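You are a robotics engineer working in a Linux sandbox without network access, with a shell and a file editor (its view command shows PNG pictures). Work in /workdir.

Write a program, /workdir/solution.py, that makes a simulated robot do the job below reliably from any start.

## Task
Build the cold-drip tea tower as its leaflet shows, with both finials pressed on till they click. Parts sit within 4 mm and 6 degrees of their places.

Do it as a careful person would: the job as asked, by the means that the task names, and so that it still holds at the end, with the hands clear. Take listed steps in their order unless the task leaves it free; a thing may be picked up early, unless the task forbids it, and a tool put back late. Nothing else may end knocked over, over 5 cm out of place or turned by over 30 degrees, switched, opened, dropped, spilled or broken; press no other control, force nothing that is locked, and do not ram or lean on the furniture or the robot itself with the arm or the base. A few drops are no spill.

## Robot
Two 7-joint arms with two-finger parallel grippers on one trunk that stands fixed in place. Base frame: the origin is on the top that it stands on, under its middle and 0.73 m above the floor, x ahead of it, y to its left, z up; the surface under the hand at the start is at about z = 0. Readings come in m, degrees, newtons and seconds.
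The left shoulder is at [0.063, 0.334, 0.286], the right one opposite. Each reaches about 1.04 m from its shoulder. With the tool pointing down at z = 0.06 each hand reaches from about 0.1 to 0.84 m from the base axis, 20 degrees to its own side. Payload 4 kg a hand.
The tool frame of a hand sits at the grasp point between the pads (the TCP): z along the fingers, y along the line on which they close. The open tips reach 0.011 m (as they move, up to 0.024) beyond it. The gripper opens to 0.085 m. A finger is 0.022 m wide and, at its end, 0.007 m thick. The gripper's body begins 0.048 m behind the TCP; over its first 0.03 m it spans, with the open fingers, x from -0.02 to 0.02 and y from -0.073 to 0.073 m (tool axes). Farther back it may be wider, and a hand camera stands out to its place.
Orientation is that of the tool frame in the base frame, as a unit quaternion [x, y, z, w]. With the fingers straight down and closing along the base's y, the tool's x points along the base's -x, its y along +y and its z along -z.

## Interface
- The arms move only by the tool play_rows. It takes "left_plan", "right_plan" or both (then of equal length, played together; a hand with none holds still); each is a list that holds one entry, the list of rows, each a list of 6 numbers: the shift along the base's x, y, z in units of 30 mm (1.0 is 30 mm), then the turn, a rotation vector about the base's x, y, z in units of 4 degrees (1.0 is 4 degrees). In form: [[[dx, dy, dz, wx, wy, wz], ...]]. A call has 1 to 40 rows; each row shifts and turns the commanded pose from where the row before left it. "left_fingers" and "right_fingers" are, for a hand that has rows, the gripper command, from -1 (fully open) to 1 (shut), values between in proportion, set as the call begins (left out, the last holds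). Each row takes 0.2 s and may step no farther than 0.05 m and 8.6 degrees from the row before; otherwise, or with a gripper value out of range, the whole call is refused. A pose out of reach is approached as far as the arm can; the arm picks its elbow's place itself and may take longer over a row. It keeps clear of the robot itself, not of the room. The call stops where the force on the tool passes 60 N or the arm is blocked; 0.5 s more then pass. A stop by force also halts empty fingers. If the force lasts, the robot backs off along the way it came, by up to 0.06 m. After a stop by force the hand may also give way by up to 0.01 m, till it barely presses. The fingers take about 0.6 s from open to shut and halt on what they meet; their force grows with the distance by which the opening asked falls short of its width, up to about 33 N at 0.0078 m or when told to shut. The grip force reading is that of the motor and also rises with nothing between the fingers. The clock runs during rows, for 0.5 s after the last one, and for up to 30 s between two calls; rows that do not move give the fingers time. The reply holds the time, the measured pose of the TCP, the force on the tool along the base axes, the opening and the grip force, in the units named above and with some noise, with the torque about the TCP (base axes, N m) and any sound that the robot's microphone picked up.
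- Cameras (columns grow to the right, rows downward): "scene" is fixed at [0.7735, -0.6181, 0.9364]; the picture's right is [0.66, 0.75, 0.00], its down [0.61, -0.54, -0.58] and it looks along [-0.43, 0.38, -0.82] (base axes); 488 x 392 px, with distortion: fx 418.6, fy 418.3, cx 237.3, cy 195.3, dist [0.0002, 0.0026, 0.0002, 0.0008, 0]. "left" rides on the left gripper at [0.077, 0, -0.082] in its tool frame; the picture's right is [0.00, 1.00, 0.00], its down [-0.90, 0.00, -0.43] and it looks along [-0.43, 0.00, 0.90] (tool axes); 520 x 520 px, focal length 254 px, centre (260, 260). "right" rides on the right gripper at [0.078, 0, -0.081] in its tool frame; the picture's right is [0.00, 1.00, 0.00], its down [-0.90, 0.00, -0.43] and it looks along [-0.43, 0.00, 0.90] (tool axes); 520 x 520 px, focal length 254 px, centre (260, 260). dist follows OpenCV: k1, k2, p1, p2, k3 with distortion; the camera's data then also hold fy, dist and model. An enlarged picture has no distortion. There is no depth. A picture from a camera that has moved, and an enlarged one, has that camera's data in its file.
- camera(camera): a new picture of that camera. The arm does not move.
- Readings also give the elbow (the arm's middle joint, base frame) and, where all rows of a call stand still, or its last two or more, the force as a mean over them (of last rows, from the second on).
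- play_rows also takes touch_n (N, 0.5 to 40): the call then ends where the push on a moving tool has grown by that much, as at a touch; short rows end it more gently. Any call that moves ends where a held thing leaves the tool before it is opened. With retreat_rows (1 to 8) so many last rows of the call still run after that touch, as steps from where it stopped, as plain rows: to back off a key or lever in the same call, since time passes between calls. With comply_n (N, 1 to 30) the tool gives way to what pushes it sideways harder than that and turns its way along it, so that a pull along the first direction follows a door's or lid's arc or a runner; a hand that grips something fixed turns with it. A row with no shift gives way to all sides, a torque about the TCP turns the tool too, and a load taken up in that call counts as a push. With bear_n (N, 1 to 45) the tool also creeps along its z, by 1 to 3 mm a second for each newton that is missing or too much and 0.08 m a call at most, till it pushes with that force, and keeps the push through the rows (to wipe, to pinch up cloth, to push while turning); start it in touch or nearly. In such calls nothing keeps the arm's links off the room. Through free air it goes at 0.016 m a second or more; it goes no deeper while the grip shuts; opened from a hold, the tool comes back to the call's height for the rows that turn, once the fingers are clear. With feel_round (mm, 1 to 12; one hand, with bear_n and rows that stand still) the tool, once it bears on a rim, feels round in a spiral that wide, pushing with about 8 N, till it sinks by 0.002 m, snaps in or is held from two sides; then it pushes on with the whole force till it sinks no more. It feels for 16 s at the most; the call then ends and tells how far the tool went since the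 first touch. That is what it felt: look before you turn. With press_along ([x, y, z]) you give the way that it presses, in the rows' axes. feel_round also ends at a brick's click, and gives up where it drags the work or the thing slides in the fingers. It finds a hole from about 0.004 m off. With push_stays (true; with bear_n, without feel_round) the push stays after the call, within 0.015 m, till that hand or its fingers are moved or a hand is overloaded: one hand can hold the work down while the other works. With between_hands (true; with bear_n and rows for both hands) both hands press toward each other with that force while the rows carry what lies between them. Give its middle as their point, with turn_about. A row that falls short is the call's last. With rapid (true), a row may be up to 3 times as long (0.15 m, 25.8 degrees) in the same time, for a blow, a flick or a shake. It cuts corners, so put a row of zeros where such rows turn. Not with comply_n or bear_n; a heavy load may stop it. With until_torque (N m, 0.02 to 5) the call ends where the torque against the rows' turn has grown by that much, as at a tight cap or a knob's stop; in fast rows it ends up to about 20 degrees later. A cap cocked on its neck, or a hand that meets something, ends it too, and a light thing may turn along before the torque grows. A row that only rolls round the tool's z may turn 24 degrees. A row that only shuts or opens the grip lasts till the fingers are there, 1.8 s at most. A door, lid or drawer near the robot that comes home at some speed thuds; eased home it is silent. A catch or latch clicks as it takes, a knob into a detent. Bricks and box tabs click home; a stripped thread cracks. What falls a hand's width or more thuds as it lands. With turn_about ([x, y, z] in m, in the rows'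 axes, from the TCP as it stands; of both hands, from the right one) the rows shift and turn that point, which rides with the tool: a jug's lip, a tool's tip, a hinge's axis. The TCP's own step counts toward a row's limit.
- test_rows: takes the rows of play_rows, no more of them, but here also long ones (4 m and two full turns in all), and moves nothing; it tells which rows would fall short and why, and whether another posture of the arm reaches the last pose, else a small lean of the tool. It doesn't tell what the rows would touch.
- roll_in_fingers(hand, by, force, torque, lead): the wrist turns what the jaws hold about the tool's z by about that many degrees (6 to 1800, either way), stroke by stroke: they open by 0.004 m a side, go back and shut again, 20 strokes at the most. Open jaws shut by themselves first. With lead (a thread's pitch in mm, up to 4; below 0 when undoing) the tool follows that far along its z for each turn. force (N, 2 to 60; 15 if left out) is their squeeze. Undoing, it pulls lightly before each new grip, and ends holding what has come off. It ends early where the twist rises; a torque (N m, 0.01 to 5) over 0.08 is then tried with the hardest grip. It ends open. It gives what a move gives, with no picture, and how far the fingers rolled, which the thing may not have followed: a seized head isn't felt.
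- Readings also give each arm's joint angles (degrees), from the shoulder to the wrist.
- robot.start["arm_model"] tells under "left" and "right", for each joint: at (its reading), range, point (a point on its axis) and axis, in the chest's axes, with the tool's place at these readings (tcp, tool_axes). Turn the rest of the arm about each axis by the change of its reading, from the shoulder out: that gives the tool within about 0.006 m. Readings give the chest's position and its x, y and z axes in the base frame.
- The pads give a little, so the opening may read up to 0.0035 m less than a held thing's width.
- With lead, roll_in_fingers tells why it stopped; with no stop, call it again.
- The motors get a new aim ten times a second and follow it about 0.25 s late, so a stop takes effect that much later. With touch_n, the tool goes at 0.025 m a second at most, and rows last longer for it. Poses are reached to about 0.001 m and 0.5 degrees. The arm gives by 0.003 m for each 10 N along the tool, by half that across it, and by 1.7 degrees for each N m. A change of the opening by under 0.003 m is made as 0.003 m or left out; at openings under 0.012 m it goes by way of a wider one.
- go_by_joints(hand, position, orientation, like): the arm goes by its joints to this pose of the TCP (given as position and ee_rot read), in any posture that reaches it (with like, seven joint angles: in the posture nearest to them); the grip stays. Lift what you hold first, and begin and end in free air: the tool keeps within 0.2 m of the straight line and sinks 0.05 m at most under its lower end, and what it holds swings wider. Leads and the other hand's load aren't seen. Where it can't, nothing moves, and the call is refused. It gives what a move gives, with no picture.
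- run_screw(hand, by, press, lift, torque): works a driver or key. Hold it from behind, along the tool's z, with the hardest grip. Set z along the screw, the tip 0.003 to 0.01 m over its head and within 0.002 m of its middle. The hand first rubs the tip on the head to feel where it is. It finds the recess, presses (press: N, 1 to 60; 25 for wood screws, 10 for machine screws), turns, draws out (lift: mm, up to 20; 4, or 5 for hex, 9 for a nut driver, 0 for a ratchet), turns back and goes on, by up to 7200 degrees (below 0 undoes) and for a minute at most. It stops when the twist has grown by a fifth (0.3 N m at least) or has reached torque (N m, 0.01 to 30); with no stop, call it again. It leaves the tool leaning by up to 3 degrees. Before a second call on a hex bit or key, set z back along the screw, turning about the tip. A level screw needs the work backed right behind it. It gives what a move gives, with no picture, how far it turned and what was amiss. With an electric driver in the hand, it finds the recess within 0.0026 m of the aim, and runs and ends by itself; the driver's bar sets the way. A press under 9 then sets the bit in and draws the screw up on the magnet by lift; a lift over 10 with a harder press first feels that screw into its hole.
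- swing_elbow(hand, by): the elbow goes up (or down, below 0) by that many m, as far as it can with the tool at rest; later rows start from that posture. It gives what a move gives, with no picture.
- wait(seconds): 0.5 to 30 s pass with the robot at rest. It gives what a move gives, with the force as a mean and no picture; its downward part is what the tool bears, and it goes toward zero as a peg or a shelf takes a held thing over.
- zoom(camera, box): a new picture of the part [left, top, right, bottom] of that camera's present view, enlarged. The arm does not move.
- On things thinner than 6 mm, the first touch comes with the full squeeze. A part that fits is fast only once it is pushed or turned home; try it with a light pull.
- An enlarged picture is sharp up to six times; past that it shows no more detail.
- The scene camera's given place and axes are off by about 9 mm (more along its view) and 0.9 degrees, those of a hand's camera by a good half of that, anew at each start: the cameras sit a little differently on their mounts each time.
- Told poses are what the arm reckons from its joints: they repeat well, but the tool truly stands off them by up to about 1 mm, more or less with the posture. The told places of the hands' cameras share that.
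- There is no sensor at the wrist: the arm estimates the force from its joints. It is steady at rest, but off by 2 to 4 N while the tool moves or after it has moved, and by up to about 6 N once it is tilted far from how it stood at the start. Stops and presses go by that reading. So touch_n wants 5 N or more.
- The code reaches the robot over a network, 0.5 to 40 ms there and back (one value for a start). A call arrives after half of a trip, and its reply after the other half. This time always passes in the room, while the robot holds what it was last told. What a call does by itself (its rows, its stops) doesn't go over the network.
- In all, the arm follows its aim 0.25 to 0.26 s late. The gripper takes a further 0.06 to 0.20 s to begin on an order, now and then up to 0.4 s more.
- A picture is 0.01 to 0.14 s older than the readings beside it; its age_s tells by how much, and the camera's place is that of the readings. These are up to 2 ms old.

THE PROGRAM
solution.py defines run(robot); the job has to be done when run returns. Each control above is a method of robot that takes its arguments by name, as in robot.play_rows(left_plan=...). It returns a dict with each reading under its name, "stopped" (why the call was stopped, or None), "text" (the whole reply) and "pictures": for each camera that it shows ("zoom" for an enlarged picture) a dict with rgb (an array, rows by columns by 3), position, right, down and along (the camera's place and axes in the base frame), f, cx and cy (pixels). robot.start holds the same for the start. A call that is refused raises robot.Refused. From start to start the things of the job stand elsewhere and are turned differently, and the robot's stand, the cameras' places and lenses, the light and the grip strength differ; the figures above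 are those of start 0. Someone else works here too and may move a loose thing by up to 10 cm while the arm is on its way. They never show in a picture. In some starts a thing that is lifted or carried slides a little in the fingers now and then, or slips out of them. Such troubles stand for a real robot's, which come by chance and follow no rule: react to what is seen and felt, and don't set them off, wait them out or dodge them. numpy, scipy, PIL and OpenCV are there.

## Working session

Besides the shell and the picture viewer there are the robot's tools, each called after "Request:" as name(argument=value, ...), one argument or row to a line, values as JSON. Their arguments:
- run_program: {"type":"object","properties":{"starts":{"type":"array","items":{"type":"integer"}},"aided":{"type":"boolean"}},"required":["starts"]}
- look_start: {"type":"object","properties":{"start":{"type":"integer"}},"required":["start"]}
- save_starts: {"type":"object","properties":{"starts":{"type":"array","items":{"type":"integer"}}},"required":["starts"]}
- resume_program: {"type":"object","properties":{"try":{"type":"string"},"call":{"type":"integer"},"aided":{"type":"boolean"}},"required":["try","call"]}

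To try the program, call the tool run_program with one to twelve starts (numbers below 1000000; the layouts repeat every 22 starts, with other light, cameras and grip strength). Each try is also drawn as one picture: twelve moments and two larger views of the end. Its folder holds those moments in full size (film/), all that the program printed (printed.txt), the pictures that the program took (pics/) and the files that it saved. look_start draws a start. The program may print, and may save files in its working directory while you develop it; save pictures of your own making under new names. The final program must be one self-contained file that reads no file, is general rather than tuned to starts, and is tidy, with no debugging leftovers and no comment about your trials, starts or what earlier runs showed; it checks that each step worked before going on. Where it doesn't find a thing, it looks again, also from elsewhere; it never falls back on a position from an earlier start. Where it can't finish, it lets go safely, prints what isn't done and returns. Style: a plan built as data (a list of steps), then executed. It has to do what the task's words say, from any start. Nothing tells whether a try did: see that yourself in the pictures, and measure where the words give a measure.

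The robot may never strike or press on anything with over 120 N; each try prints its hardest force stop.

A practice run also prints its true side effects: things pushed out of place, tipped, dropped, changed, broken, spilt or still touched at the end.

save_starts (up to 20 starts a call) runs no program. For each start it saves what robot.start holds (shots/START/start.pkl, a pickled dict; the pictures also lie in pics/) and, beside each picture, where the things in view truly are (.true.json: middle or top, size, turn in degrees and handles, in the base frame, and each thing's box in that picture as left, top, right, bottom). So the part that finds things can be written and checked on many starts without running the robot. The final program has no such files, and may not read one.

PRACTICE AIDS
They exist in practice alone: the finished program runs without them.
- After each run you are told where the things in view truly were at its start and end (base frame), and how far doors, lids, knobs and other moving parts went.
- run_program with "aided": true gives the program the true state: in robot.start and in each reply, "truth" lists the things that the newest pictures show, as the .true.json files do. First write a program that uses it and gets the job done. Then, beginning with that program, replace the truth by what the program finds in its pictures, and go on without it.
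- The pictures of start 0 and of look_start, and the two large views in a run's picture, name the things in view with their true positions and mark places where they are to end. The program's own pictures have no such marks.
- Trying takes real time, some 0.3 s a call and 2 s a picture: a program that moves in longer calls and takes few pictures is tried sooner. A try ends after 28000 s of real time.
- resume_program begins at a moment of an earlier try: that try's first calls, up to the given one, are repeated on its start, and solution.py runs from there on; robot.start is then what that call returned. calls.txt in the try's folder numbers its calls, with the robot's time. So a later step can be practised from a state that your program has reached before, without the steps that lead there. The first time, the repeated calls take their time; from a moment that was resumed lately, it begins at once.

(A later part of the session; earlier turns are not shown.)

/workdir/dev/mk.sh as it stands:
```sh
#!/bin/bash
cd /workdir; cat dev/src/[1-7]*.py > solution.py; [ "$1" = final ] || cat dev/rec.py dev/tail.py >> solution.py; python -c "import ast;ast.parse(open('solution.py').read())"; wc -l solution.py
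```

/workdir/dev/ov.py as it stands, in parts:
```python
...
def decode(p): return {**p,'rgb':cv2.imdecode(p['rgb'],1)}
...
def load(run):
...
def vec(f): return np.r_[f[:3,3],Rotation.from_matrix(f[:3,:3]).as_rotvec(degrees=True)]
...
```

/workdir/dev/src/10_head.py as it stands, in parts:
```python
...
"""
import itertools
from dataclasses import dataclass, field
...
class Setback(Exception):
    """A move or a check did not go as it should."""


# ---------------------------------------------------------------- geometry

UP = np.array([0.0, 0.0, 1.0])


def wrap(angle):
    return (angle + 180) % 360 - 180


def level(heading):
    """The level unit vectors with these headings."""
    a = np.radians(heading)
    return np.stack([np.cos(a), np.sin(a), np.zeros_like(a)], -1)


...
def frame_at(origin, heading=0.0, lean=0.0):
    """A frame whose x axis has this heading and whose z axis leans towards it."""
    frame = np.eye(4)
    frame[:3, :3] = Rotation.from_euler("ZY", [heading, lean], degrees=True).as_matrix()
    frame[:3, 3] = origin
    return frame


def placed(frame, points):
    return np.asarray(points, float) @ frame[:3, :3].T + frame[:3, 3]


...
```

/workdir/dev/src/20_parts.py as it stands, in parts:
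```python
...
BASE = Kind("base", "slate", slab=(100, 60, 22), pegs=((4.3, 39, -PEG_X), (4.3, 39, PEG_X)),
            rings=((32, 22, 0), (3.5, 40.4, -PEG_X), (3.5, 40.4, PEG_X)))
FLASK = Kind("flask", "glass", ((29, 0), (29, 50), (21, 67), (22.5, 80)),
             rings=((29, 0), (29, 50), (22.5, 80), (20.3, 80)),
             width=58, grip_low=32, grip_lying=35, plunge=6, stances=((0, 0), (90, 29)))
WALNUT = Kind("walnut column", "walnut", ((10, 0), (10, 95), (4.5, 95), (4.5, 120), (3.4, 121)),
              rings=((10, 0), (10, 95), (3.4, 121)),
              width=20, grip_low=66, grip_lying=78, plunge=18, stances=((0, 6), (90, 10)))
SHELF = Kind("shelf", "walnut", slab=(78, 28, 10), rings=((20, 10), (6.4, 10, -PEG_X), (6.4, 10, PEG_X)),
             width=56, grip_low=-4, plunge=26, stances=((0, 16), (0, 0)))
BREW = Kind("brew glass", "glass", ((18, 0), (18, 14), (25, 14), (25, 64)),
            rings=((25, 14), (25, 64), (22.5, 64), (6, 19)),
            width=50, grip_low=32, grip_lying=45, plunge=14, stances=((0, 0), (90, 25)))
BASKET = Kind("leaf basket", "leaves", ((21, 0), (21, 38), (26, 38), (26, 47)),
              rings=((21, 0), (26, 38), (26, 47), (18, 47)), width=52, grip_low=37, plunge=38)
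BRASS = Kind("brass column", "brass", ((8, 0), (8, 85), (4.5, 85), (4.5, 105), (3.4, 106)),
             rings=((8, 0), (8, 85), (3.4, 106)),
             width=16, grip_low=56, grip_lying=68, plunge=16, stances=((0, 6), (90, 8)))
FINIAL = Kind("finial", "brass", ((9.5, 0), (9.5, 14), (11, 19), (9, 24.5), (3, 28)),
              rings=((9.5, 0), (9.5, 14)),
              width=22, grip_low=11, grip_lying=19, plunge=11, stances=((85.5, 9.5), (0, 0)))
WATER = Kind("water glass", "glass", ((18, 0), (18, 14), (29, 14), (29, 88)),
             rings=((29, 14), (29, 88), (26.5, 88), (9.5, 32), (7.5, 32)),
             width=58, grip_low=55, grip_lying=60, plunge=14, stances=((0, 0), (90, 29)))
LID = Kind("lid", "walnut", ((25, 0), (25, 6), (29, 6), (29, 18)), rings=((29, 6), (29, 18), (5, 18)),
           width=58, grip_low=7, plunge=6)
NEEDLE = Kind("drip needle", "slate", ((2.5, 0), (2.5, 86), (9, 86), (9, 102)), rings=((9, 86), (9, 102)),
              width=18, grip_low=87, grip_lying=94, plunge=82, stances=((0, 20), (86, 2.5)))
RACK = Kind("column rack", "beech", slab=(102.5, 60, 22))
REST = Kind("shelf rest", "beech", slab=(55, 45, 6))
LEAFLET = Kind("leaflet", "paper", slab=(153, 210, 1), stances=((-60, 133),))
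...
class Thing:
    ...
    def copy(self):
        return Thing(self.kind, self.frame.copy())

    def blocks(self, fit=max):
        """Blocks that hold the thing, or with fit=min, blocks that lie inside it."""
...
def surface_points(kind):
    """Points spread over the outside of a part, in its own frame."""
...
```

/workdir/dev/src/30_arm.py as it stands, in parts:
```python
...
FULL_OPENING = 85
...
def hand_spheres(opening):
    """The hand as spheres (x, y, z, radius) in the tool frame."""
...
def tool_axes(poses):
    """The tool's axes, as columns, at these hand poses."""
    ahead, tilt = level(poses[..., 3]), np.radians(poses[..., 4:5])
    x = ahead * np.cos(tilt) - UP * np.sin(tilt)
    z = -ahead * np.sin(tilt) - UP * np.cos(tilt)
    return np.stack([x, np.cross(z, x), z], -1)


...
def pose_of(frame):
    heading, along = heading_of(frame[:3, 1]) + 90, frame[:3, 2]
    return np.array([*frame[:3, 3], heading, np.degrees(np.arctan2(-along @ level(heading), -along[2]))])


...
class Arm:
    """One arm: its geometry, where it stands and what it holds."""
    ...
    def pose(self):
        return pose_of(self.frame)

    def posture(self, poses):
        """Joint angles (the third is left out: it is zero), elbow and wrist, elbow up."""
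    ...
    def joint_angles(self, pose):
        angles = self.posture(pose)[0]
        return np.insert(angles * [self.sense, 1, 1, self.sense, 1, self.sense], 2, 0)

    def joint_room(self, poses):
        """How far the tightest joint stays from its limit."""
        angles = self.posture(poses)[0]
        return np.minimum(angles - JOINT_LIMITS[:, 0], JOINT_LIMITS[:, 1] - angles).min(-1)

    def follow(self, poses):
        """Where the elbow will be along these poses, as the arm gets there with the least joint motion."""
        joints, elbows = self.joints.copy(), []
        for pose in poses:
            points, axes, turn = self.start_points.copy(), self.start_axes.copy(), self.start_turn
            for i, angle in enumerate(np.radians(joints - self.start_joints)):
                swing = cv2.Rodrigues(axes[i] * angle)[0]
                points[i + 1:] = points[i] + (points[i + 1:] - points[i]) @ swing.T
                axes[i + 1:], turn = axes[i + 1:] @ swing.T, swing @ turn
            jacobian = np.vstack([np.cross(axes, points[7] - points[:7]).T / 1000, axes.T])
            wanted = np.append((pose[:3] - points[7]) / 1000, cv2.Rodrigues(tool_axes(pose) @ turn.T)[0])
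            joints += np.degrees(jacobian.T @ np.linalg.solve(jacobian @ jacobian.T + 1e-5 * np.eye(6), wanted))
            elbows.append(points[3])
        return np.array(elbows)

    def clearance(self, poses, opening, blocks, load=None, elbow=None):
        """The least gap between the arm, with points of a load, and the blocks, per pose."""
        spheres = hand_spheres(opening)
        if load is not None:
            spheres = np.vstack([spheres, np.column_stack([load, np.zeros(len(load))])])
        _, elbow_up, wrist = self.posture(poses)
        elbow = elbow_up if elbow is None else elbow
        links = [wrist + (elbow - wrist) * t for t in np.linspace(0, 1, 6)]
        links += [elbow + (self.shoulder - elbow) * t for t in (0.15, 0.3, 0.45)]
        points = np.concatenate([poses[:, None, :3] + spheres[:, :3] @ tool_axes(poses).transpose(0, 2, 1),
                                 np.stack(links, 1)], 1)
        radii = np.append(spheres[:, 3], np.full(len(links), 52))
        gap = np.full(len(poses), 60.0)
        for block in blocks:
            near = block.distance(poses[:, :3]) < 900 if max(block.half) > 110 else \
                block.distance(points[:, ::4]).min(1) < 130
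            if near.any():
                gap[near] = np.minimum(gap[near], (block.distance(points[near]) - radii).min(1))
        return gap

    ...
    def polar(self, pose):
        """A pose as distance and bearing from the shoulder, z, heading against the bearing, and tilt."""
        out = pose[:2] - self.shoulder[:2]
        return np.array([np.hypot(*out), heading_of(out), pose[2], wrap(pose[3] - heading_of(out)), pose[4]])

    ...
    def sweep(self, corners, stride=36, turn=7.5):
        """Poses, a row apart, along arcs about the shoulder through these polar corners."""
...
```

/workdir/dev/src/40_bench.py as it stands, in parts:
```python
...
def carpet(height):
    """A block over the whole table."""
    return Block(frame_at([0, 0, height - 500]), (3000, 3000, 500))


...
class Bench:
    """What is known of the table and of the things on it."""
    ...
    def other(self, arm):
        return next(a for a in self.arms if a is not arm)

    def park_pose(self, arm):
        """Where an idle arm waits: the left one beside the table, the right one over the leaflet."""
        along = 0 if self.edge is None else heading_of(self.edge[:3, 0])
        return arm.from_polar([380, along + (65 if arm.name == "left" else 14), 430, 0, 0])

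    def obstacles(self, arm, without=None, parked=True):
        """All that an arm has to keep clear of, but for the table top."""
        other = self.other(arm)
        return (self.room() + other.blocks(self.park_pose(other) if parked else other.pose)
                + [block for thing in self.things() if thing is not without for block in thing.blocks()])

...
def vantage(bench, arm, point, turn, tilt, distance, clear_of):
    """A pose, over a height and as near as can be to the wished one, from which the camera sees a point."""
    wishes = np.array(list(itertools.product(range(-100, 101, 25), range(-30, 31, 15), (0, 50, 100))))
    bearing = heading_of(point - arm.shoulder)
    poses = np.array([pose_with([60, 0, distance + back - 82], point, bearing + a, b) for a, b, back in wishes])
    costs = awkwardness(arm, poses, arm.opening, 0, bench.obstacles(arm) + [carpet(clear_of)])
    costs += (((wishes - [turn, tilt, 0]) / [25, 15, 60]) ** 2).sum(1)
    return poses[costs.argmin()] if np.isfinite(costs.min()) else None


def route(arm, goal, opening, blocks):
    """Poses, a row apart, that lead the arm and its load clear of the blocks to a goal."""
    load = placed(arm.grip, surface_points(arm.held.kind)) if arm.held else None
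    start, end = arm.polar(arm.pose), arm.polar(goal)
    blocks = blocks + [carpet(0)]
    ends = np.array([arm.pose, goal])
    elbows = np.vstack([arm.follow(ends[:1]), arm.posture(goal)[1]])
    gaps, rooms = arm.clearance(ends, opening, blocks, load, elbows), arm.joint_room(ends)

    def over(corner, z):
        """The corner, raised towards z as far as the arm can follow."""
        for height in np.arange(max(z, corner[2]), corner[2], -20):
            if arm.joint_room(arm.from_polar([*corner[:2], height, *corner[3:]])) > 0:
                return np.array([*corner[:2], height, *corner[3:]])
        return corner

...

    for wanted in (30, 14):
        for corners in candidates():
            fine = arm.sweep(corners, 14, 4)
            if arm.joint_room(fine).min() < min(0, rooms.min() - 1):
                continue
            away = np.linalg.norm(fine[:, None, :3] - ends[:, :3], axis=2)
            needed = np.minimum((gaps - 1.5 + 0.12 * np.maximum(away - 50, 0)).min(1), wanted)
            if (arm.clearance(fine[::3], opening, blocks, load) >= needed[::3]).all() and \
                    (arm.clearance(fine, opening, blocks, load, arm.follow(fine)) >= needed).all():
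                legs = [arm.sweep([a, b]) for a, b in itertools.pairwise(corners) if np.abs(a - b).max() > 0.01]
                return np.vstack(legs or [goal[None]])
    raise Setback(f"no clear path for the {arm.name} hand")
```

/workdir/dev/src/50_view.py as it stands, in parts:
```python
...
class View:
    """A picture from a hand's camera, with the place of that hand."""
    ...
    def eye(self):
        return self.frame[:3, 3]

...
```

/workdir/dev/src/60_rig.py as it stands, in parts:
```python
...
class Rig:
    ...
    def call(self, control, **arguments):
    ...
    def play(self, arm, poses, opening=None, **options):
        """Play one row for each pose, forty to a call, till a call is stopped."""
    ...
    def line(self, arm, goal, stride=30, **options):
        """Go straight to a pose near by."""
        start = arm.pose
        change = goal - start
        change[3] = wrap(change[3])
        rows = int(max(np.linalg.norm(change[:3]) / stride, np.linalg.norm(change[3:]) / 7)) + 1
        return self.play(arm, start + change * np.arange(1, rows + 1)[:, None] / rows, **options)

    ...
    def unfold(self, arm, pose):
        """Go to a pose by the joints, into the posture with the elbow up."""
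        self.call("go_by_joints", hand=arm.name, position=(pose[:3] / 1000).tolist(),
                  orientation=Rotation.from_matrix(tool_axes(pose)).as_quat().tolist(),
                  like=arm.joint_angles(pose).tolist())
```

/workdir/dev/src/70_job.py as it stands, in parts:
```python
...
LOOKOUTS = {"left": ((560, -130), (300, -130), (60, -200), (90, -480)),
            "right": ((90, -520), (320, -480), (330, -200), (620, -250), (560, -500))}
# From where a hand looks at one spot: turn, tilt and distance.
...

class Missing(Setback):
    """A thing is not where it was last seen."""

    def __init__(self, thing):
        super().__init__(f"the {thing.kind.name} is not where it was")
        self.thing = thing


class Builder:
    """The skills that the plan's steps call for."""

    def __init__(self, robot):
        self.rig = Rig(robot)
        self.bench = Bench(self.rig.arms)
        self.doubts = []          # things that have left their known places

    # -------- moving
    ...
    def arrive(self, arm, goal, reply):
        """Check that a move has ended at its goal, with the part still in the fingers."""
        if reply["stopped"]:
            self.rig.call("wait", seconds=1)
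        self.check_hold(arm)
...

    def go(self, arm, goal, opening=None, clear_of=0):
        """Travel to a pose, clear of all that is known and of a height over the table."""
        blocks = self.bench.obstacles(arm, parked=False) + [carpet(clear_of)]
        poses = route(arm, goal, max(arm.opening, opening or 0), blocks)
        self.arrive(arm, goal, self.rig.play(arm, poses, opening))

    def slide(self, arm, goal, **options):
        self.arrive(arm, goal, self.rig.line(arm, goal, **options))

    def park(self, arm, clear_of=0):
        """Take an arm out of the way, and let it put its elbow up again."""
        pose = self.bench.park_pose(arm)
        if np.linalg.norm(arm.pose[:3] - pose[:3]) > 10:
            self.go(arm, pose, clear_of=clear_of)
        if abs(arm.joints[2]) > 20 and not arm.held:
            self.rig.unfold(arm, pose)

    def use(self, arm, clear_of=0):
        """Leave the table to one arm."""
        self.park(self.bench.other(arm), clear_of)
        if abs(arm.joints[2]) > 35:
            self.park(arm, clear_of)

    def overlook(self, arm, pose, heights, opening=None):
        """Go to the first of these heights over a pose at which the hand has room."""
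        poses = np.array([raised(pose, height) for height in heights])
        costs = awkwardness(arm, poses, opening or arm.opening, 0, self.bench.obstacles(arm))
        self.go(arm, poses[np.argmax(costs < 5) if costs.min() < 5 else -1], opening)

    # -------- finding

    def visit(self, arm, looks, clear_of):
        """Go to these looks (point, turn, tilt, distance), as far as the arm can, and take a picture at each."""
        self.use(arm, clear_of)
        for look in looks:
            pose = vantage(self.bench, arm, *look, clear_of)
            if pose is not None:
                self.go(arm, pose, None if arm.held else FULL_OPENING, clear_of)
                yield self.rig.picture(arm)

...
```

Request:
run_program(
  starts=[23,25],
  aided=true,
)

```text
start 23: the program crashed; ended at 129 s after 66 calls; force stops 0; side effects: none; picture: runs/016_start23/film.png
truly, at the start (base frame, m): tower base middle [0.326, 0.123, 0.02], turned -17.0 degrees; drip flask middle [0.255, -0.118, 0.04], turned 109.0 degrees; walnut column middle [0.662, 0.302, 0.067], turned -165.0 degrees; brass column middle [0.68, 0.235, 0.059], turned -165.0 degrees; tower shelf middle [0.612, 0.108, 0.021], turned -174.0 degrees; walnut column middle [0.59, 0.283, 0.067], turned -165.0 degrees; brass column middle [0.608, 0.215, 0.059], turned -165.0 degrees; tower shelf middle [0.621, 0.018, 0.021], turned -174.0 degrees; short brew glass middle [0.327, 0.309, 0.032], turned 164.0 degrees; leaf basket middle [0.14, -0.086, 0.024], turned 147.0 degrees; drip needle middle [0.536, 0.233, 0.071], turned -165.0 degrees; tower finial middle [0.379, -0.02, 0.011], turned 35.0 degrees; tower finial middle [0.177, 0.126, 0.011], turned -52.0 degrees;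 column rack middle [0.606, 0.251, 0.033], turned -165.0 degrees; leaflet middle [0.64, -0.142, 0.133], turned 179.0 degrees; shelf rest middle [0.616, 0.063, 0.008], turned -174.0 degrees
truly, at the end (base frame, m): tower base middle [0.326, 0.123, 0.02], turned -17.0 degrees; drip flask middle [0.255, -0.118, 0.04], turned 109.0 degrees; walnut column middle [0.662, 0.302, 0.067], turned -165.0 degrees; brass column middle [0.68, 0.235, 0.059], turned -165.0 degrees; tower shelf middle [0.612, 0.108, 0.021], turned -174.0 degrees; walnut column middle [0.59, 0.283, 0.067], turned -165.0 degrees; brass column middle [0.608, 0.215, 0.059], turned -165.0 degrees; tower shelf middle [0.621, 0.018, 0.021], turned -174.0 degrees; short brew glass middle [0.327, 0.309, 0.032], turned 164.0 degrees; leaf basket middle [0.14, -0.086, 0.024], turned 147.0 degrees; tall water glass middle [0.104, 0.157, 0.044], turned -171.0 degrees; tank lid middle [0.187, 0.352, 0.009], turned 147.0 degrees; drip needle middle [0.536, 0.233, 0.071], turned -165.0 degrees; tower finial middle [0.379, -0.02, 0.011], turned 35.0 degrees; tower finial middle [0.177, 0.126, 0.011], turned -52.0 degrees; leaflet middle [0.64, -0.142, 0.133], turned 179.0 degrees
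panel 2: seat the flask: the left hand was held up: out of reach
panel 2: seat the flask: the left hand was held up: out of reach
panel 2: seat the flask: the left hand was held up: out of reach
panel 2: seat the flask: the left hand was held up: out of reach
panel 2: seat the flask: the left hand was held up: out of reach
panel 2: seat the flask: the left hand was held up: out of reach
Stopped: the left hand was held up: out of reach. Not done: panel 2: seat the flask; panel 2: seat the walnut column (first); panel 2: seat the walnut column (second); panel 3: seat the shelf; panel 4: seat the brew glass; panel 4: seat the leaf basket; panel 5: seat the brass column (first); panel 5: seat the brass column (second); panel 6: seat the shelf; panel 6: seat the finial (first); panel 6: press the finial (first); panel 6: seat the finial (second); panel 6: press the finial (second); panel 7: seat the water glass; panel 8: seat the lid; panel 8: seat the drip needle
t 128.6 real 104
Traceback (most recent call last):
  File "solution.py", line 1545, in run
    try: _run(_R)
         ~~~~^^^^
  File "solution.py", line 1497, in run
    builder.park(arm)
    ~~~~~~~~~~~~^^^^^
  File "solution.py", line 1197, in park
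    self.go(arm, pose, clear_of=clear_of)
    ~~~~~~~^^^^^^^^^^^^^^^^^^^^^^^^^^^^^^
  File "solution.py", line 1188, in go
    self.arrive(arm, goal, self.rig.play(arm, poses, opening))
    ~~~~~~~~~~~^^^^^^^^^^^^^^^^^^^^^^^^^^^^^^^^^^^^^^^^^^^^^^^
  File "solution.py", line 1182, in arrive
    raise Setback(f"the {arm.name} hand was held up: {reply['stopped'] or 'out of reach'}")
<run_path>.Setback: the left hand was held up: out of reach

start 25: the program ran to its end; ended at 49 s after 18 calls; force stops 0; side effects: none; picture: runs/016_start25/film.png
truly, at the start (base frame, m): tower base middle [0.309, -0.321, 0.02], turned -135.0 degrees; drip flask middle [0.201, 0.05, 0.04], turned -69.0 degrees; walnut column middle [0.658, -0.264, 0.067], turned 144.0 degrees; brass column middle [0.617, -0.321, 0.059], turned 144.0 degrees; tower shelf middle [0.447, -0.474, 0.021], turned 137.0 degrees; walnut column middle [0.598, -0.22, 0.067], turned 144.0 degrees; brass column middle [0.556, -0.277, 0.059], turned 144.0 degrees; tower shelf middle [0.386, -0.54, 0.021], turned 137.0 degrees; short brew glass middle [0.148, -0.224, 0.032], turned -114.0 degrees; leaf basket middle [0.326, -0.071, 0.024], turned 25.0 degrees; tall water glass middle [0.017, -0.157, 0.044], turned -158.0 degrees; tank lid middle [0.249, -0.14, 0.009], turned 25.0 degrees; drip needle middle [0.524, -0.21, 0.071], turned 144.0 degrees; tower finial middle [0.35, -0.165, 0.011], turned -26.0 degrees; tower finial middle [0.227, -0.054, 0.011], turned 92.0 degrees; shelf rest middle [0.417, -0.507, 0.008], turned 137.0 degrees
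truly, at the end (base frame, m): tower base middle [0.309, -0.321, 0.02], turned -135.0 degrees; drip flask middle [0.201, 0.05, 0.04], turned -69.0 degrees; walnut column middle [0.658, -0.264, 0.067], turned 144.0 degrees; brass column middle [0.617, -0.321, 0.059], turned 144.0 degrees; tower shelf middle [0.447, -0.474, 0.021], turned 137.0 degrees; walnut column middle [0.598, -0.22, 0.067], turned 144.0 degrees; brass column middle [0.556, -0.277, 0.059], turned 144.0 degrees; tower shelf middle [0.386, -0.54, 0.021], turned 137.0 degrees; short brew glass middle [0.148, -0.224, 0.032], turned -114.0 degrees; leaf basket middle [0.326, -0.071, 0.024], turned 25.0 degrees; tall water glass middle [0.017, -0.157, 0.044], turned -158.0 degrees; tank lid middle [0.249, -0.14, 0.009], turned 25.0 degrees; drip needle middle [0.524, -0.21, 0.071], turned 144.0 degrees; tower finial middle [0.35, -0.165, 0.011], turned -26.0 degrees; tower finial middle [0.227, -0.054, 0.011], turned 92.0 degrees; shelf rest middle [0.417, -0.507, 0.008], turned 137.0 degrees
Stopped: no clear path for the right hand. Not done: panel 2: seat the flask; panel 2: seat the walnut column (first); panel 2: seat the walnut column (second); panel 3: seat the shelf; panel 4: seat the brew glass; panel 4: seat the leaf basket; panel 5: seat the brass column (first); panel 5: seat the brass column (second); panel 6: seat the shelf; panel 6: seat the finial (first); panel 6: press the finial (first); panel 6: seat the finial (second); panel 6: press the finial (second); panel 7: seat the water glass; panel 8: seat the lid; panel 8: seat the drip needle
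t 49.3 real 33
```

```bash
cd /workdir/dev; cat > lg.py <<'E'
from ov import *
KINDS={k.name:k for k in [BASE,FLASK,WALNUT,SHELF,BREW,BASKET,BRASS,FINIAL,WATER,LID,NEEDLE,RACK,REST,LEAFLET]}
def read(run):
    return pickle.load(open(glob.glob(f'/workdir/runs/{run}/log.pkl')[0],'rb'))
class Log:
    def __init__(s,run):
        s.run=run; s.st,s.log=read(run); s.arms={h:Arm(h,s.st) for h in ('left','right')}
    def state(s,i):
        """arms as after entry i"""
        for n,kw,r in s.log[i::-1]:
            if isinstance(r,dict) and 'left_position' in r:
                for a in s.arms.values(): a.held=None; a.read(r)
                return r
    def bench(s,i):
        s.state(i); b=Bench(list(s.arms.values()))
        for n,kw,r in s.log[i::-1]:
            if n=='mark':
                b.edge=kw['edge']; b.leaflet=None if kw['leaflet'] is None else Thing(LEAFLET,kw['leaflet'])
                th=[Thing(KINDS[k],f) for k,f in kw['things']]; b.base=th[0] if th else None; b.loose=th[1:]
                for h,m in kw['mounts'].items(): s.arms[h].mount=m
                break
        return b
    def view(s,n):
        name,kw,r=s.log[n]; s.state(n); a=s.arms[kw['camera']]; info=s.log[n+1][1]; a.mount=info['mount']
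        v=View(decode(r['pictures']['zoom' if name=='zoom' else kw['camera']]),a); v.n=n; v.truth=r.get('truth',[]); v.zoom=name=='zoom'
        v.held=info['held'] and Thing(KINDS[info['held'][0]],info['held'][1]); v.load=v.held.blocks() if v.held else []
        return v
    def show(s,a=0,b=None):
        for i,(n,kw,r) in list(enumerate(s.log))[a:b]:
            if n=='view': continue
            if n=='mark': print(i,'##',kw['name'],kw['arg'])
            elif n=='setback': print(i,'!!',kw)
            elif n=='fit':
                d=np.linalg.inv(kw['before'][0])@kw['after'][0]
                print(i,'   fit',kw['who'],kw['kinds'][0],len(kw['kinds']),'q %.2f'%kw['q'],(kw['after'][0]-kw['before'][0])[:3,3].round(1),vec(d)[3:].round(1))
            elif isinstance(r,str): print(i,n,'REFUSED',r[:200])
            elif n in('camera','zoom'): print(i,n,kw['camera'],kw.get('box',''))
            else:
                h=kw.get('hand') or ('left' if 'left_plan' in kw else 'right'); s.state(i); A=s.arms[h]
                opt={k:v for k,v in kw.items() if not k.endswith('plan') and k not in('position','orientation','like','hand')}
                ex=[l for l in r['text'].split('\n') if any(w in l for w in('reach','heard','felt','sank','went','meet'))]
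                print(i,n[:4],h[0],len(kw.get(h+'_plan',[[]])[0]),{k[-7:]:np.round(v,2).tolist() for k,v in opt.items()} or '','t%.0f'%r['time'],A.pose.round(1),'o%.1f'%A.opening,'f',A.force.round(0),'q3 %.0f'%A.joints[2],(r['stopped'] or '')[:50],[e[:260] for e in ex] or '')
if __name__=='__main__':
    L=Log(sys.argv[1]); L.show(*[int(x) for x in sys.argv[2:]])
E
python lg.py 016_start23 | cut -c1-330 | tail -62 | head -42; python lg.py 016_start25 | tail -5 | cut -c1-300
```

```text
47 zoom right [115, 0, 406, 291]
49 play r 10 {'fingers': -1.0} t74 [297.4  72.2 288.7  59.2  -0.2] o85.0 f [-0.  3. -1.] q3 -31  
50 camera right 
52 zoom right [146, 19, 375, 248]
54 play r 8 {'fingers': -1.0} t77 [331.6 115.6 196.7 109.6  15.3] o85.0 f [-2.  0. -2.] q3 -34  
55 camera right 
57 zoom right [108, 0, 413, 305]
59 play r 8 {'fingers': -1.0} t79 [384.6 102.6 168.9 159.4   0.1] o85.0 f [ 1. -1. -0.] q3 -51  
60 camera right 
62 zoom right [96, 0, 418, 322]
64 play r 23  t85 [ 428.1 -237.6  429.3   13.8   -0.2] o85.0 f [ 0.  1. -1.] q3 -23  
65 go_b r 0  t87 [ 428.7 -238.1  430.6   14.    -0.1] o85.0 f [-2.  0.  1.] q3 -2  
66 play l 31 {'fingers': -1.0} t93 [371.1 162.6 168.  221.9   0.3] o85.0 f [-1. -1.  2.] q3 -55  
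67 camera left 
69 zoom left [95, 0, 418, 323]
71 play l 12 {'fingers': -1.0} t96 [323.6 228.4 165.7 -88.1 -15.1] o85.0 f [ 0. -2.  2.] q3 -59  
72 camera left 
74 zoom left [112, 0, 402, 290]
76 play l 10 {'fingers': -1.0} t99 [278.7 158.2 288.6 -37.8   0. ] o85.0 f [-1.  0.  1.] q3 -77  
77 camera left 
79 zoom left [145, 17, 374, 246]
81 play l 9 {'fingers': -1.0} t102 [368.7 131.  192.   11.9  29.8] o85.0 f [-2.  0.  3.] q3 -114  
82 camera left 
84 zoom left [103, 0, 412, 309]
86 play l 11 {'fingers': -1.0} t105 [298.7  68.7 167.6  62.3   0. ] o85.0 f [-0.  0.  2.] q3 -83  
87 camera left 
89 zoom left [96, 0, 418, 322]
91 ## seat panel 2: seat the flask
92 ## pick 
93 play l 25  t122 [310.1 610.  391.8  64.3  -0.3] o85.0 f [-2. -0.  2.] q3 -91  ['left hand out of reach, approached as far as the arm can: row 22 (row 22: joint 1 at its end (1 is at the shoulder); short by 0.011 m and 0.0 degrees)']
94 !! {'text': 'the left hand was held up: out of reach', 'where': ['seat', 'fetch', 'pick', 'use', 'park', 'go', 'arrive']}
95 ## recover the left hand was held up: out of reach
96 ## search 
97 ## seat panel 2: seat the flask
98 ## pick 
99 play l 5  t123 [308.7 610.9 392.9  64.3  -0.3] o85.0 f [-2. -1.  0.] q3 -89  ['left hand out of reach, approached as far as the arm can: row 2 (row 2: joint 1 at its end (1 is at the shoulder); short by 0.027 m and 0.0 degrees)']
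100 !! {'text': 'the left hand was held up: out of reach', 'where': ['seat', 'fetch', 'pick', 'use', 'park', 'go', 'arrive']}
101 ## recover the left hand was held up: out of reach
102 ## search 
103 ## seat panel 2: seat the flask
104 ## pick 
105 play l 5  t124 [308.2 612.3 393.6  64.3  -0.3] o85.0 f [-1. -1.  2.] q3 -89  ['left hand out of reach, approached as far as the arm can: row 2 (row 2: joint 1 at its end (1 is at the shoulder); short by 0.027 m and 0.0 degrees)']
20 play l 16 {'fingers': -1.0} t41 [ -30.5 -112.8  368.8  258.4    0.2] o85.3 f [ 0. -0.  2.] q3 -62  
21 camera left 
23 play l 28  t48 [416.7 460.3 430.9  19.7   0.1] o85.3 f [-2. -1.  0.] q3 -24  
24 go_b l 0  t49 [417.4 459.2 429.9  20.1   0.1] o85.3 f [-1. -0. -0.] q3 -1  
25 !! {'text': 'no clear path for the right hand', 'where': ['get_ready', 'scan_table', 'visit', 'go', 'route']}
```

```bash
cd /workdir/dev; cat > t9.py <<'E'
from lg import *
L=Log('016_start25'); b=L.bench(24); b.edge=frame_at(level(45)*328,-45); R=L.arms['right']
p=vantage(b,R,placed(b.edge,[90,-520,0]),0,0,450,280); print(p,R.polar(p),R.polar(R.pose),R.joints)
bl=b.obstacles(R,parked=False)+[carpet(280)]
P=R.sweep([R.polar(R.pose),R.polar(p)],14,4); E=R.follow(P)
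for i,x in enumerate(bl): print(i,R.clearance(P,85,[x]).min().round(),R.clearance(P,85,[x],None,E).min().round(),R.clearance(P,85,[x],None,E)[-1].round())
print(R.joint_room(P).round()); print(L.st['arm_model']['left']['range'],L.st['arm_model']['right']['range'])
E
python t9.py
```

```text
[ -98.66 -173.2   370.99  135.35   15.  ] [223.28 135.35 370.99   0.    15.  ] [379.18 -30.95 429.8   -0.01   0.02] [-16.2   9.1  18.4  74.2  -2.6  97.1   3.1]
0 60.0 60.0 60.0
1 60.0 60.0 60.0
2 60.0 60.0 60.0
3 -36.0 -36.0 39.0
4 60.0 60.0 60.0
5 60.0 60.0 60.0
6 60.0 60.0 60.0
7 60.0 60.0 60.0
8 60.0 60.0 60.0
9 60.0 60.0 60.0
10 60.0 60.0 60.0
11 60.0 60.0 60.0
12 60.0 60.0 60.0
13 60.0 60.0 60.0
[17. 17. 17. 17. 17. 17. 17. 17. 17. 17. 17. 17. 17. 17. 17. 17. 17. 17. 17. 17. 17. 17. 17. 17. 17. 17. 17. 16. 16. 16. 16. 16. 16. 16. 16. 16. 16. 16. 16. 16. 16. 16. 16. 16. 16. 16. 16. 16. 16.
 16. 16. 16. 16. 16. 16. 16. 16. 16. 16. 16. 16. 16. 16. 16. 16. 16. 16. 16. 16. 16. 16. 16. 16. 16. 16. 16. 16. 16. 16. 16. 16.]
[[-175.0, 175.0], [-126.0, 126.0], [-175.0, 175.0], [2.0, 145.0], [-175.0, 175.0], [-117.0, 117.0], [-175.0, 175.0]] [[-175.0, 175.0], [-126.0, 126.0], [-175.0, 175.0], [2.0, 145.0], [-175.0, 175.0], [-117.0, 117.0], [-175.0, 175.0]]
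```

```bash
cd /workdir/dev; cat > ed.py <<'E'
def sub(p,a,b):
    p='/workdir/dev/src/'+p; s=open(p).read(); assert s.count(a)==1,(p,a,s.count(a)); open(p,'w').write(s.replace(a,b))
def cut(p,a,b,new):
    p='/workdir/dev/src/'+p; s=open(p).read(); assert s.count(a)==1,(p,a,s.count(a)); i=s.index(a); j=s.index(b,i) if b else len(s); open(p,'w').write(s[:i]+new+s[j:])
E
python - <<'E'
from ed import *
cut('30_arm.py','    def follow(self','    def clearance','''    def chain(self, joints):
        """At these joint angles: a point on each joint's axis and the grasp point, the axes, and the tool's axes."""
        points, axes, turn = self.start_points.copy(), self.start_axes.copy(), self.start_turn
        for i, angle in enumerate(np.radians(joints - self.start_joints)):
            swing = cv2.Rodrigues(axes[i] * angle)[0]
            points[i + 1:] = points[i] + (points[i + 1:] - points[i]) @ swing.T
            axes[i + 1:], turn = axes[i + 1:] @ swing.T, swing @ turn
        return points, axes, turn

    def follow(self, poses):
        """The elbow's places along these poses, which the arm takes with the least joint motion; None at a limit."""
        joints, elbows = self.joints.copy(), []
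        for pose in poses:
            points, axes, turn = self.chain(joints)
            jacobian = np.vstack([np.cross(axes, points[7] - points[:7]).T / 1000, axes.T])
            wanted = np.append((pose[:3] - points[7]) / 1000, cv2.Rodrigues(tool_axes(pose) @ turn.T)[0])
            joints += np.degrees(jacobian.T @ np.linalg.solve(jacobian @ jacobian.T + 1e-5 * np.eye(6), wanted))
            if (np.abs(joints[::2]) > np.maximum(np.abs(self.joints[::2]), 170)).any():
                return None
            elbows.append(points[3])
        return np.array(elbows)

    def unfolding(self):
        """The hand's poses and the elbow's places while the joints go to the elbow-up posture of the present pose."""
        chains = [self.chain(joints) for joints in np.linspace(self.joints, self.joint_angles(self.pose), 9)]
        return (np.array([pose_of(np.column_stack([turn, points[7]])) for points, _, turn in chains]),
                np.array([points[3] for points, _, _ in chains]))

''')
sub('30_arm.py','''    def clearance(self, poses, opening, blocks, load=None, elbow=None):
        """The least gap between the arm, with points of a load, and the blocks, per pose."""
        spheres = hand_spheres(opening)
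        if load is not None:
''','''    def clearance(self, poses, opening, blocks, elbow=None, loaded=False):
        """The least gap between the blocks and the arm, loaded with what it holds or bare, per pose."""
        spheres = hand_spheres(opening)
        if loaded and self.held:
            load = placed(self.grip, surface_points(self.held.kind))
''')
sub('40_bench.py','''    load = placed(arm.grip, surface_points(arm.held.kind)) if arm.held else None
''','')
sub('40_bench.py','''np.vstack([arm.follow(ends[:1]), arm.posture(goal)[1]])''','''np.array([arm.chain(arm.joints)[0][3], arm.posture(goal)[1]])''')
sub('40_bench.py','arm.clearance(ends, opening, blocks, load, elbows)','arm.clearance(ends, opening, blocks, elbows, True)')
cut('40_bench.py','''            if (arm.clearance(fine[::3]''',None,'''            if (arm.clearance(fine[::3], opening, blocks, None, True) < needed[::3]).any():
                continue
            elbows = arm.follow(fine)
            if elbows is not None and (arm.clearance(fine, opening, blocks, elbows, True) >= needed).all():
                legs = [arm.sweep([a, b]) for a, b in itertools.pairwise(corners) if np.abs(a - b).max() > 0.01]
                return np.vstack(legs or [goal[None]])
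    raise NoPath(f"no clear path for the {arm.name} hand")
''')
sub('10_head.py','''    """A move or a check did not go as it should."""
''','''    """A move or a check did not go as it should."""


class NoPath(Setback):
    """A pose cannot be reached without coming too near to something."""


class Missing(Setback):
    """A thing is not where it was last seen."""

    def __init__(self, thing):
        super().__init__(f"the {thing.kind.name} is not where it was")
        self.thing = thing
''')
cut('70_job.py','class Missing','class Builder','')
sub('40_bench.py','''    costs += (((wishes - [turn, tilt, 0]) / [25, 15, 60]) ** 2).sum(1)
    return poses[costs.argmin()] if np.isfinite(costs.min()) else None
''','''    costs += (((wishes - [turn, tilt, 0]) / [25, 15, 60]) ** 2).sum(1) + np.where(poses[:, 0] > -20, 0, np.inf)
    if np.isinf(costs.min()):
        raise NoPath(f"the {arm.name} hand cannot look there")
    return poses[costs.argmin()]
''')
sub('70_job.py','''            pose = vantage(self.bench, arm, *look, clear_of)
            if pose is not None:
                self.go(arm, pose, None if arm.held else FULL_OPENING, clear_of)
''','''            with contextlib.suppress(NoPath):
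                self.go(arm, vantage(self.bench, arm, *look, clear_of), None if arm.held else FULL_OPENING, clear_of)
''')
sub('10_head.py','import itertools','import contextlib\nimport itertools')
cut('70_job.py','    def go(self','    def overlook','''    def go(self, arm, goal, opening=None, clear_of=0):
        """Travel to a pose, clear of all that is known and of a height over the table."""
        blocks = self.bench.obstacles(arm, parked=False) + [carpet(clear_of)]
        self.raise_elbow(arm, blocks)
        poses = route(arm, goal, max(arm.opening, opening or 0), blocks)
        self.arrive(arm, goal, self.rig.play(arm, poses, opening))
        self.raise_elbow(arm, blocks)

    def raise_elbow(self, arm, blocks):
        """Put an elbow that has drifted aside up again, if the hand has room to stray meanwhile."""
        if abs(arm.joints[2]) > 30:
            poses, elbows = arm.unfolding()
            stray = np.linalg.norm(poses[:, :3] - poses[0, :3], axis=1).max()
            if arm.clearance(poses, arm.opening, blocks, elbows, True).min() > min(20 + stray, 55):
                goal = arm.pose
                self.arrive(arm, goal, self.rig.unfold(arm, goal))

    def slide(self, arm, goal, **options):
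        self.arrive(arm, goal, self.rig.line(arm, goal, **options))

    def park(self, arm, clear_of=0):
        pose = self.bench.park_pose(arm)
        if np.linalg.norm(arm.pose[:3] - pose[:3]) > 10:
            self.go(arm, pose, clear_of=clear_of)

    def use(self, arm, clear_of=0):
        """Leave the table to one arm."""
        self.park(self.bench.other(arm), clear_of)

''')
sub('60_rig.py','''        self.call("go_by_joints", hand=arm.name, position=(pose[:3] / 1000).tolist(),
                  orientation=Rotation.from_matrix(tool_axes(pose)).as_quat().tolist(),
                  like=arm.joint_angles(pose).tolist())''','''        return self.call("go_by_joints", hand=arm.name, position=(pose[:3] / 1000).tolist(),
                         orientation=Rotation.from_matrix(tool_axes(pose)).as_quat().tolist(),
                         like=arm.joint_angles(pose).tolist())''')
sub('70_job.py','"right": ((90, -520), (320, -480)','"right": ((130, -480), (320, -480)')
E
./mk.sh; cat > t9.py <<'E'
from lg import *
L=Log('016_start23')
for i in (49,54,59,66,71,76,81,86):
    r=L.state(i); a=L.arms['left' if i>65 else 'right']; P,E=a.unfolding(); print(a.joints,np.linalg.norm(P[:,:3]-P[0,:3],axis=1).max().round(),np.linalg.norm(E[0]-E[-1]).round())
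E
python t9.py
```

```text
1573 solution.py
[ 39.5  25.7 -30.8  80.7  13.   77.  -11.5] 5.0 62.0
[ 48.8  46.3 -33.9  66.4  31.9  87.7  27.6] 9.0 87.0
[ 27.   47.7 -51.2  77.8  37.6  71.2  79. ] 28.0 145.0
[-12.1  26.4 -54.7 114.4  27.5  53.   81. ] 19.0 122.0
[-45.6  16.3 -59.4 130.   -1.1  37.9  76.6] 15.0 88.0
[-48.1  -6.7 -77.2 110.9  -6.5  70.6  11. ] 9.0 60.0
[-126.4  -48.4 -114.    90.1  -41.7  101.7    7.9] 246.0 210.0
[-81.2 -53.1 -83.4 114.3 -53.8  80.4 -47.5] 170.0 329.0
```

Request:
run_program(
  starts=[23,25],
  aided=true,
)

```text
start 23: the program ran to its end; ended at 579 s after 377 calls; force stops 0; side effects: none; picture: runs/017_start23/film.png
truly, at the start (base frame, m): tower base middle [0.326, 0.123, 0.02], turned -17.0 degrees; drip flask middle [0.255, -0.118, 0.04], turned 109.0 degrees; walnut column middle [0.662, 0.302, 0.067], turned -165.0 degrees; brass column middle [0.68, 0.235, 0.059], turned -165.0 degrees; tower shelf middle [0.612, 0.108, 0.021], turned -174.0 degrees; walnut column middle [0.59, 0.283, 0.067], turned -165.0 degrees; brass column middle [0.608, 0.215, 0.059], turned -165.0 degrees; tower shelf middle [0.621, 0.018, 0.021], turned -174.0 degrees; short brew glass middle [0.327, 0.309, 0.032], turned 164.0 degrees; leaf basket middle [0.14, -0.086, 0.024], turned 147.0 degrees; drip needle middle [0.536, 0.233, 0.071], turned -165.0 degrees; tower finial middle [0.379, -0.02, 0.011], turned 35.0 degrees; tower finial middle [0.177, 0.126, 0.011], turned -52.0 degrees; column rack middle [0.606, 0.251, 0.033], turned -165.0 degrees; leaflet middle [0.64, -0.142, 0.133], turned 179.0 degrees; shelf rest middle [0.616, 0.063, 0.008], turned -174.0 degrees
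truly, at the end (base frame, m): tower base middle [0.326, 0.123, 0.02], turned -17.0 degrees; drip flask middle [0.327, 0.123, 0.056], turned 135.0 degrees; walnut column middle [0.384, 0.105, 0.083], turned -153.0 degrees; brass column middle [0.269, 0.142, 0.18], turned -168.0 degrees; tower shelf middle [0.326, 0.123, 0.122], turned 162.0 degrees; walnut column middle [0.269, 0.141, 0.083], turned 118.0 degrees; brass column middle [0.384, 0.105, 0.18], turned -168.0 degrees; tower shelf middle [0.326, 0.123, 0.217], turned 163.0 degrees; short brew glass middle [0.327, 0.123, 0.145], turned 131.0 degrees; leaf basket middle [0.328, 0.122, 0.163], turned -171.0 degrees; tall water glass middle [0.013, 0.197, 0.044], turned -170.0 degrees; tank lid middle [0.187, 0.352, 0.009], turned 147.0 degrees; drip needle middle [0.536, 0.233, 0.071], turned -165.0 degrees; tower finial middle [0.384, 0.105, 0.236], turned -140.0 degrees; tower finial middle [0.269, 0.142, 0.236], turned 162.0 degrees; leaflet middle [0.64, -0.142, 0.133], turned 179.0 degrees
panel 2: seat the flask: no flask was found
panel 6: press the finial (second): the right hand was held up: out of reach
panel 6: press the finial (second): the finial did not click
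panel 6: press the finial (second): the right hand was held up: out of reach
panel 6: press the finial (second): the right hand was held up: out of reach
panel 6: press the finial (second): the finial did not click
panel 6: press the finial (second): the right hand was held up: out of reach
Stopped: the right hand was held up: out of reach. Not done: panel 6: press the finial (second); panel 7: seat the water glass; panel 8: seat the lid; panel 8: seat the drip needle
t 578.9 real 621

start 25: the program ran to its end; ended at 203 s after 80 calls; force stops 0; side effects: none; picture: runs/017_start25/film.png
truly, at the start (base frame, m): tower base middle [0.309, -0.321, 0.02], turned -135.0 degrees; drip flask middle [0.201, 0.05, 0.04], turned -69.0 degrees; walnut column middle [0.658, -0.264, 0.067], turned 144.0 degrees; brass column middle [0.617, -0.321, 0.059], turned 144.0 degrees; tower shelf middle [0.447, -0.474, 0.021], turned 137.0 degrees; walnut column middle [0.598, -0.22, 0.067], turned 144.0 degrees; brass column middle [0.556, -0.277, 0.059], turned 144.0 degrees; tower shelf middle [0.386, -0.54, 0.021], turned 137.0 degrees; short brew glass middle [0.148, -0.224, 0.032], turned -114.0 degrees; leaf basket middle [0.326, -0.071, 0.024], turned 25.0 degrees; tall water glass middle [0.017, -0.157, 0.044], turned -158.0 degrees; tank lid middle [0.249, -0.14, 0.009], turned 25.0 degrees; drip needle middle [0.524, -0.21, 0.071], turned 144.0 degrees; tower finial middle [0.35, -0.165, 0.011], turned -26.0 degrees; tower finial middle [0.227, -0.054, 0.011], turned 92.0 degrees; shelf rest middle [0.417, -0.507, 0.008], turned 137.0 degrees
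truly, at the end (base frame, m): tower base middle [0.309, -0.321, 0.02], turned -135.0 degrees; drip flask middle [0.201, 0.05, 0.04], turned -69.0 degrees; walnut column middle [0.658, -0.264, 0.067], turned 144.0 degrees; brass column middle [0.617, -0.321, 0.059], turned 144.0 degrees; tower shelf middle [0.447, -0.474, 0.021], turned 137.0 degrees; walnut column middle [0.598, -0.22, 0.067], turned 144.0 degrees; brass column middle [0.556, -0.277, 0.059], turned 144.0 degrees; tower shelf middle [0.386, -0.54, 0.021], turned 137.0 degrees; short brew glass middle [0.148, -0.224, 0.032], turned -114.0 degrees; leaf basket middle [0.326, -0.071, 0.024], turned 25.0 degrees; tall water glass middle [0.017, -0.157, 0.044], turned -158.0 degrees; tank lid middle [0.249, -0.14, 0.009], turned 25.0 degrees; drip needle middle [0.524, -0.21, 0.071], turned 144.0 degrees; tower finial middle [0.35, -0.165, 0.011], turned -26.0 degrees; tower finial middle [0.227, -0.054, 0.011], turned 92.0 degrees; shelf rest middle [0.417, -0.507, 0.008], turned 137.0 degrees
Stopped: the base and the leaflet were not found. Not done: panel 2: seat the flask; panel 2: seat the walnut column (first); panel 2: seat the walnut column (second); panel 3: seat the shelf; panel 4: seat the brew glass; panel 4: seat the leaf basket; panel 5: seat the brass column (first); panel 5: seat the brass column (second); panel 6: seat the shelf; panel 6: seat the finial (first); panel 6: press the finial (first); panel 6: seat the finial (second); panel 6: press the finial (second); panel 7: seat the water glass; panel 8: seat the lid; panel 8: seat the drip needle
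t 202.8 real 179
```

```bash
cd /workdir/dev; cat > tr.py <<'E'
from lg import *
def truth_track(L):
    last={}; out=[]; step=''
    for i,(n,kw,r) in enumerate([('start',{},L.st)]+L.log):
        if n=='mark' and kw['arg']: step=kw['arg']
        if isinstance(r,dict) and n in('start','camera','zoom'):
            for t in r.get('truth',[]):
                if t['name'] not in NAMES: continue
                c=np.array(t['centre'])*1000; seen=last.setdefault(t['name'],[])
                if len(seen)>=(2 if NAMES[t['name']] in(WALNUT,BRASS,SHELF,FINIAL) else 1) and min(np.linalg.norm(c-o) for o in seen)>4 and NAMES[t['name']].name not in step:
                    out.append((i-1,step,t['name'],min(seen,key=lambda o:np.linalg.norm(c-o)),c))
                if not seen or min(np.linalg.norm(c-o) for o in seen)>4: seen.append(c)
    return out
if __name__=='__main__':
    for run in sys.argv[1:]:
        for o in truth_track(Log(run)): print(run,*o)
E
python tr.py 017_start23; python lg.py 017_start23 > /tmp/l.txt; grep -n "##" /tmp/l.txt | head -12; awk '/## seat panel 2: seat the flask/{c++} c==2' /tmp/l.txt | head -50 | cut -c1-250
```

```text
017_start23 590 panel 6: seat the finial (second) tall water glass [104. 157.  44.] [ 13. 197.  44.]
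1:0 ## get_ready 
63:93 ## seat panel 2: seat the flask
65:95 ## recover no flask was found
66:96 ## search 
90:129 ## seat panel 2: seat the flask
91:130 ## pick 
109:152 ## line_up 
121:167 ## let_go 
126:173 ## seat panel 2: seat the walnut column (first)
127:174 ## pick 
143:194 ## line_up 
155:209 ## let_go 
129 ## seat panel 2: seat the flask
130 ## pick 
131 play r 9  t172 [ 428.8 -237.9  430.7   14.     0. ] o85.0 f [ 1. -2.  2.] q3 25  
132 play l 39 {'fingers': -0.79} t180 [ 252.6 -120.7  157.9  -60.2    0.2] o76.4 f [-2. -1.  2.] q3 -46  
133 go_b l 0  t183 [ 252.5 -121.1  157.7  -60.     0.3] o76.4 f [ 0. -0.  1.] q3 -1  
134 zoom left [202, 179, 315, 292]
136    fit sight flask 1 q 0.56 [2.8 3.4 0. ] [0. 0. 0.]
137 play l 3  t184 [ 255.7 -116.7  121.7  -60.1   -0.1] o76.4 f [-1.  1.  3.] q3 -1  
138 zoom left [197, 191, 322, 316]
140    fit sight flask 1 q 0.59 [0.6 0.3 0. ] [0. 0. 0.]
141 play l 1  t185 [ 256.  -116.5  121.9  -60.     0.1] o76.4 f [-0. -0.  1.] q3 -1  
142 play l 15 {'touch_n': 8} t188 [ 256.3 -116.6   50.8  -60.    -0.2] o76.4 f [-0. -0.  2.] q3 -1  
143 zoom left [148, 215, 370, 437]
145    fit sight flask 1 q 0.62 [-0.6  0.5  0. ] [0. 0. 0.]
146 play l 1  t189 [ 255.7 -116.2   52.   -60.     0.5] o76.4 f [-1. -2.  3.] q3 -1  
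147 play l 1 {'fingers': 1.0} t191 [ 255.6 -116.4   52.1  -60.     0.4] o56.9 f [-0. -2.  3.] q3 -1  
148 zoom left [169, 227, 352, 410]
150    fit pick flask 1 q 0.61 [1.8 0.3 0. ] [0. 0. 0.]
151 play l 8  t193 [ 256.2 -116.5  122.4  -60.     0.4] o56.9 f [-1. -0.  1.] q3 -2  
152 ## line_up 
153 play l 24  t199 [325.6 123.1 123.3 -32.4   0.4] o56.9 f [-0. -0.  2.] q3 12  
154 zoom left [95, 64, 376, 345]
156    fit sight_tower base 1 q 0.88 [ 0.1 -0.   0. ] [0.  0.  0.1]
157 play l 2  t200 [326.8 123.1  99.2 -32.4   0.4] o56.9 f [1. 0. 3.] q3 10  
158 zoom left [75, 55, 385, 365]
160    fit sight_tower base 1 q 0.85 [0.1 0.1 0. ] [0. 0. 0.]
161 zoom left [156, 208, 356, 408]
163    fit line_up base 1 q 0.88 [-0.1 -0.   0. ] [ 0.  0. -0.]
164    fit feel_in_hand flask 1 q 0.72 [ 0.8 -0.6  1.7] [0.6 0.3 0. ]
165 play l 1  t201 [326.7 122.1  81.7 -32.4   0.4] o56.9 f [-1. -1.  0.] q3 9  
166 play l 7 {'touch_n': 8} t203 [325.8 123.2  68.  -32.9   0.4] o56.9 f [-1. -2.  2.] q3 9 stopped in row 7 (left hand): the force on the too 
167 ## let_go 
168 play l 1 {'fingers': -0.79} t204 [325.8 123.2  68.  -33.    0.4] o76.0 f [-1. -2.  2.] q3 9  
169 play l 5  t205 [326.5 123.1 128.2 -32.9   0.3] o76.0 f [-1. -0.  2.] q3 11  
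170 zoom left [199, 200, 316, 317]
172    fit inspect flask 1 q 0.61 [ 1.  -0.6  0. ] [ 0.  0. -0.]
173 ## seat panel 2: seat the walnut column (first)
174 ## pick 
175 play l 17 {'fingers': 0.11} t210 [664.4 303.8 172.9 -29.8  -0.1] o37.8 f [ 0. -3.  1.] q3 13  
176 zoom left [210, 197, 309, 296]
178    fit sight walnut column 1 q 0.91 [-0.4 -0.2  0. ] [0. 0. 0.]
179 play l 2  t211 [663.6 303.5 174.5 -29.9  -0.1] o37.8 f [-1. -0.  0.] q3 14  
180 zoom left [216, 201, 304, 289]
182    fit sight walnut column 1 q 0.91 [-0.8 -0.5  0. ] [0. 0. 0.]
183 play l 1  t212 [663.5 302.8 173.1 -30.4  -0. ] o37.8 f [-1.  0.  2.] q3 13  
184 play l 16 {'touch_n': 8} t216 [663.5 302.4  96.1 -29.9   0.3] o37.8 f [-2. -1.  2.] q3 14  
185 zoom left [165, 225, 350, 410]
187    fit sight walnut column 1 q 0.91 [-0.5  0.5  0. ] [0. 0. 0.]
188 play l 1  t216 [663.2 304.2  95.8 -29.8  -0.1] o37.8 f [-0. -1.  1.] q3 14  
189 play l 1 {'fingers': 1.0} t217 [663.  303.9  95.7 -29.8  -0.1] o19.5 f [-1. -1.  1.] q3 14  
```

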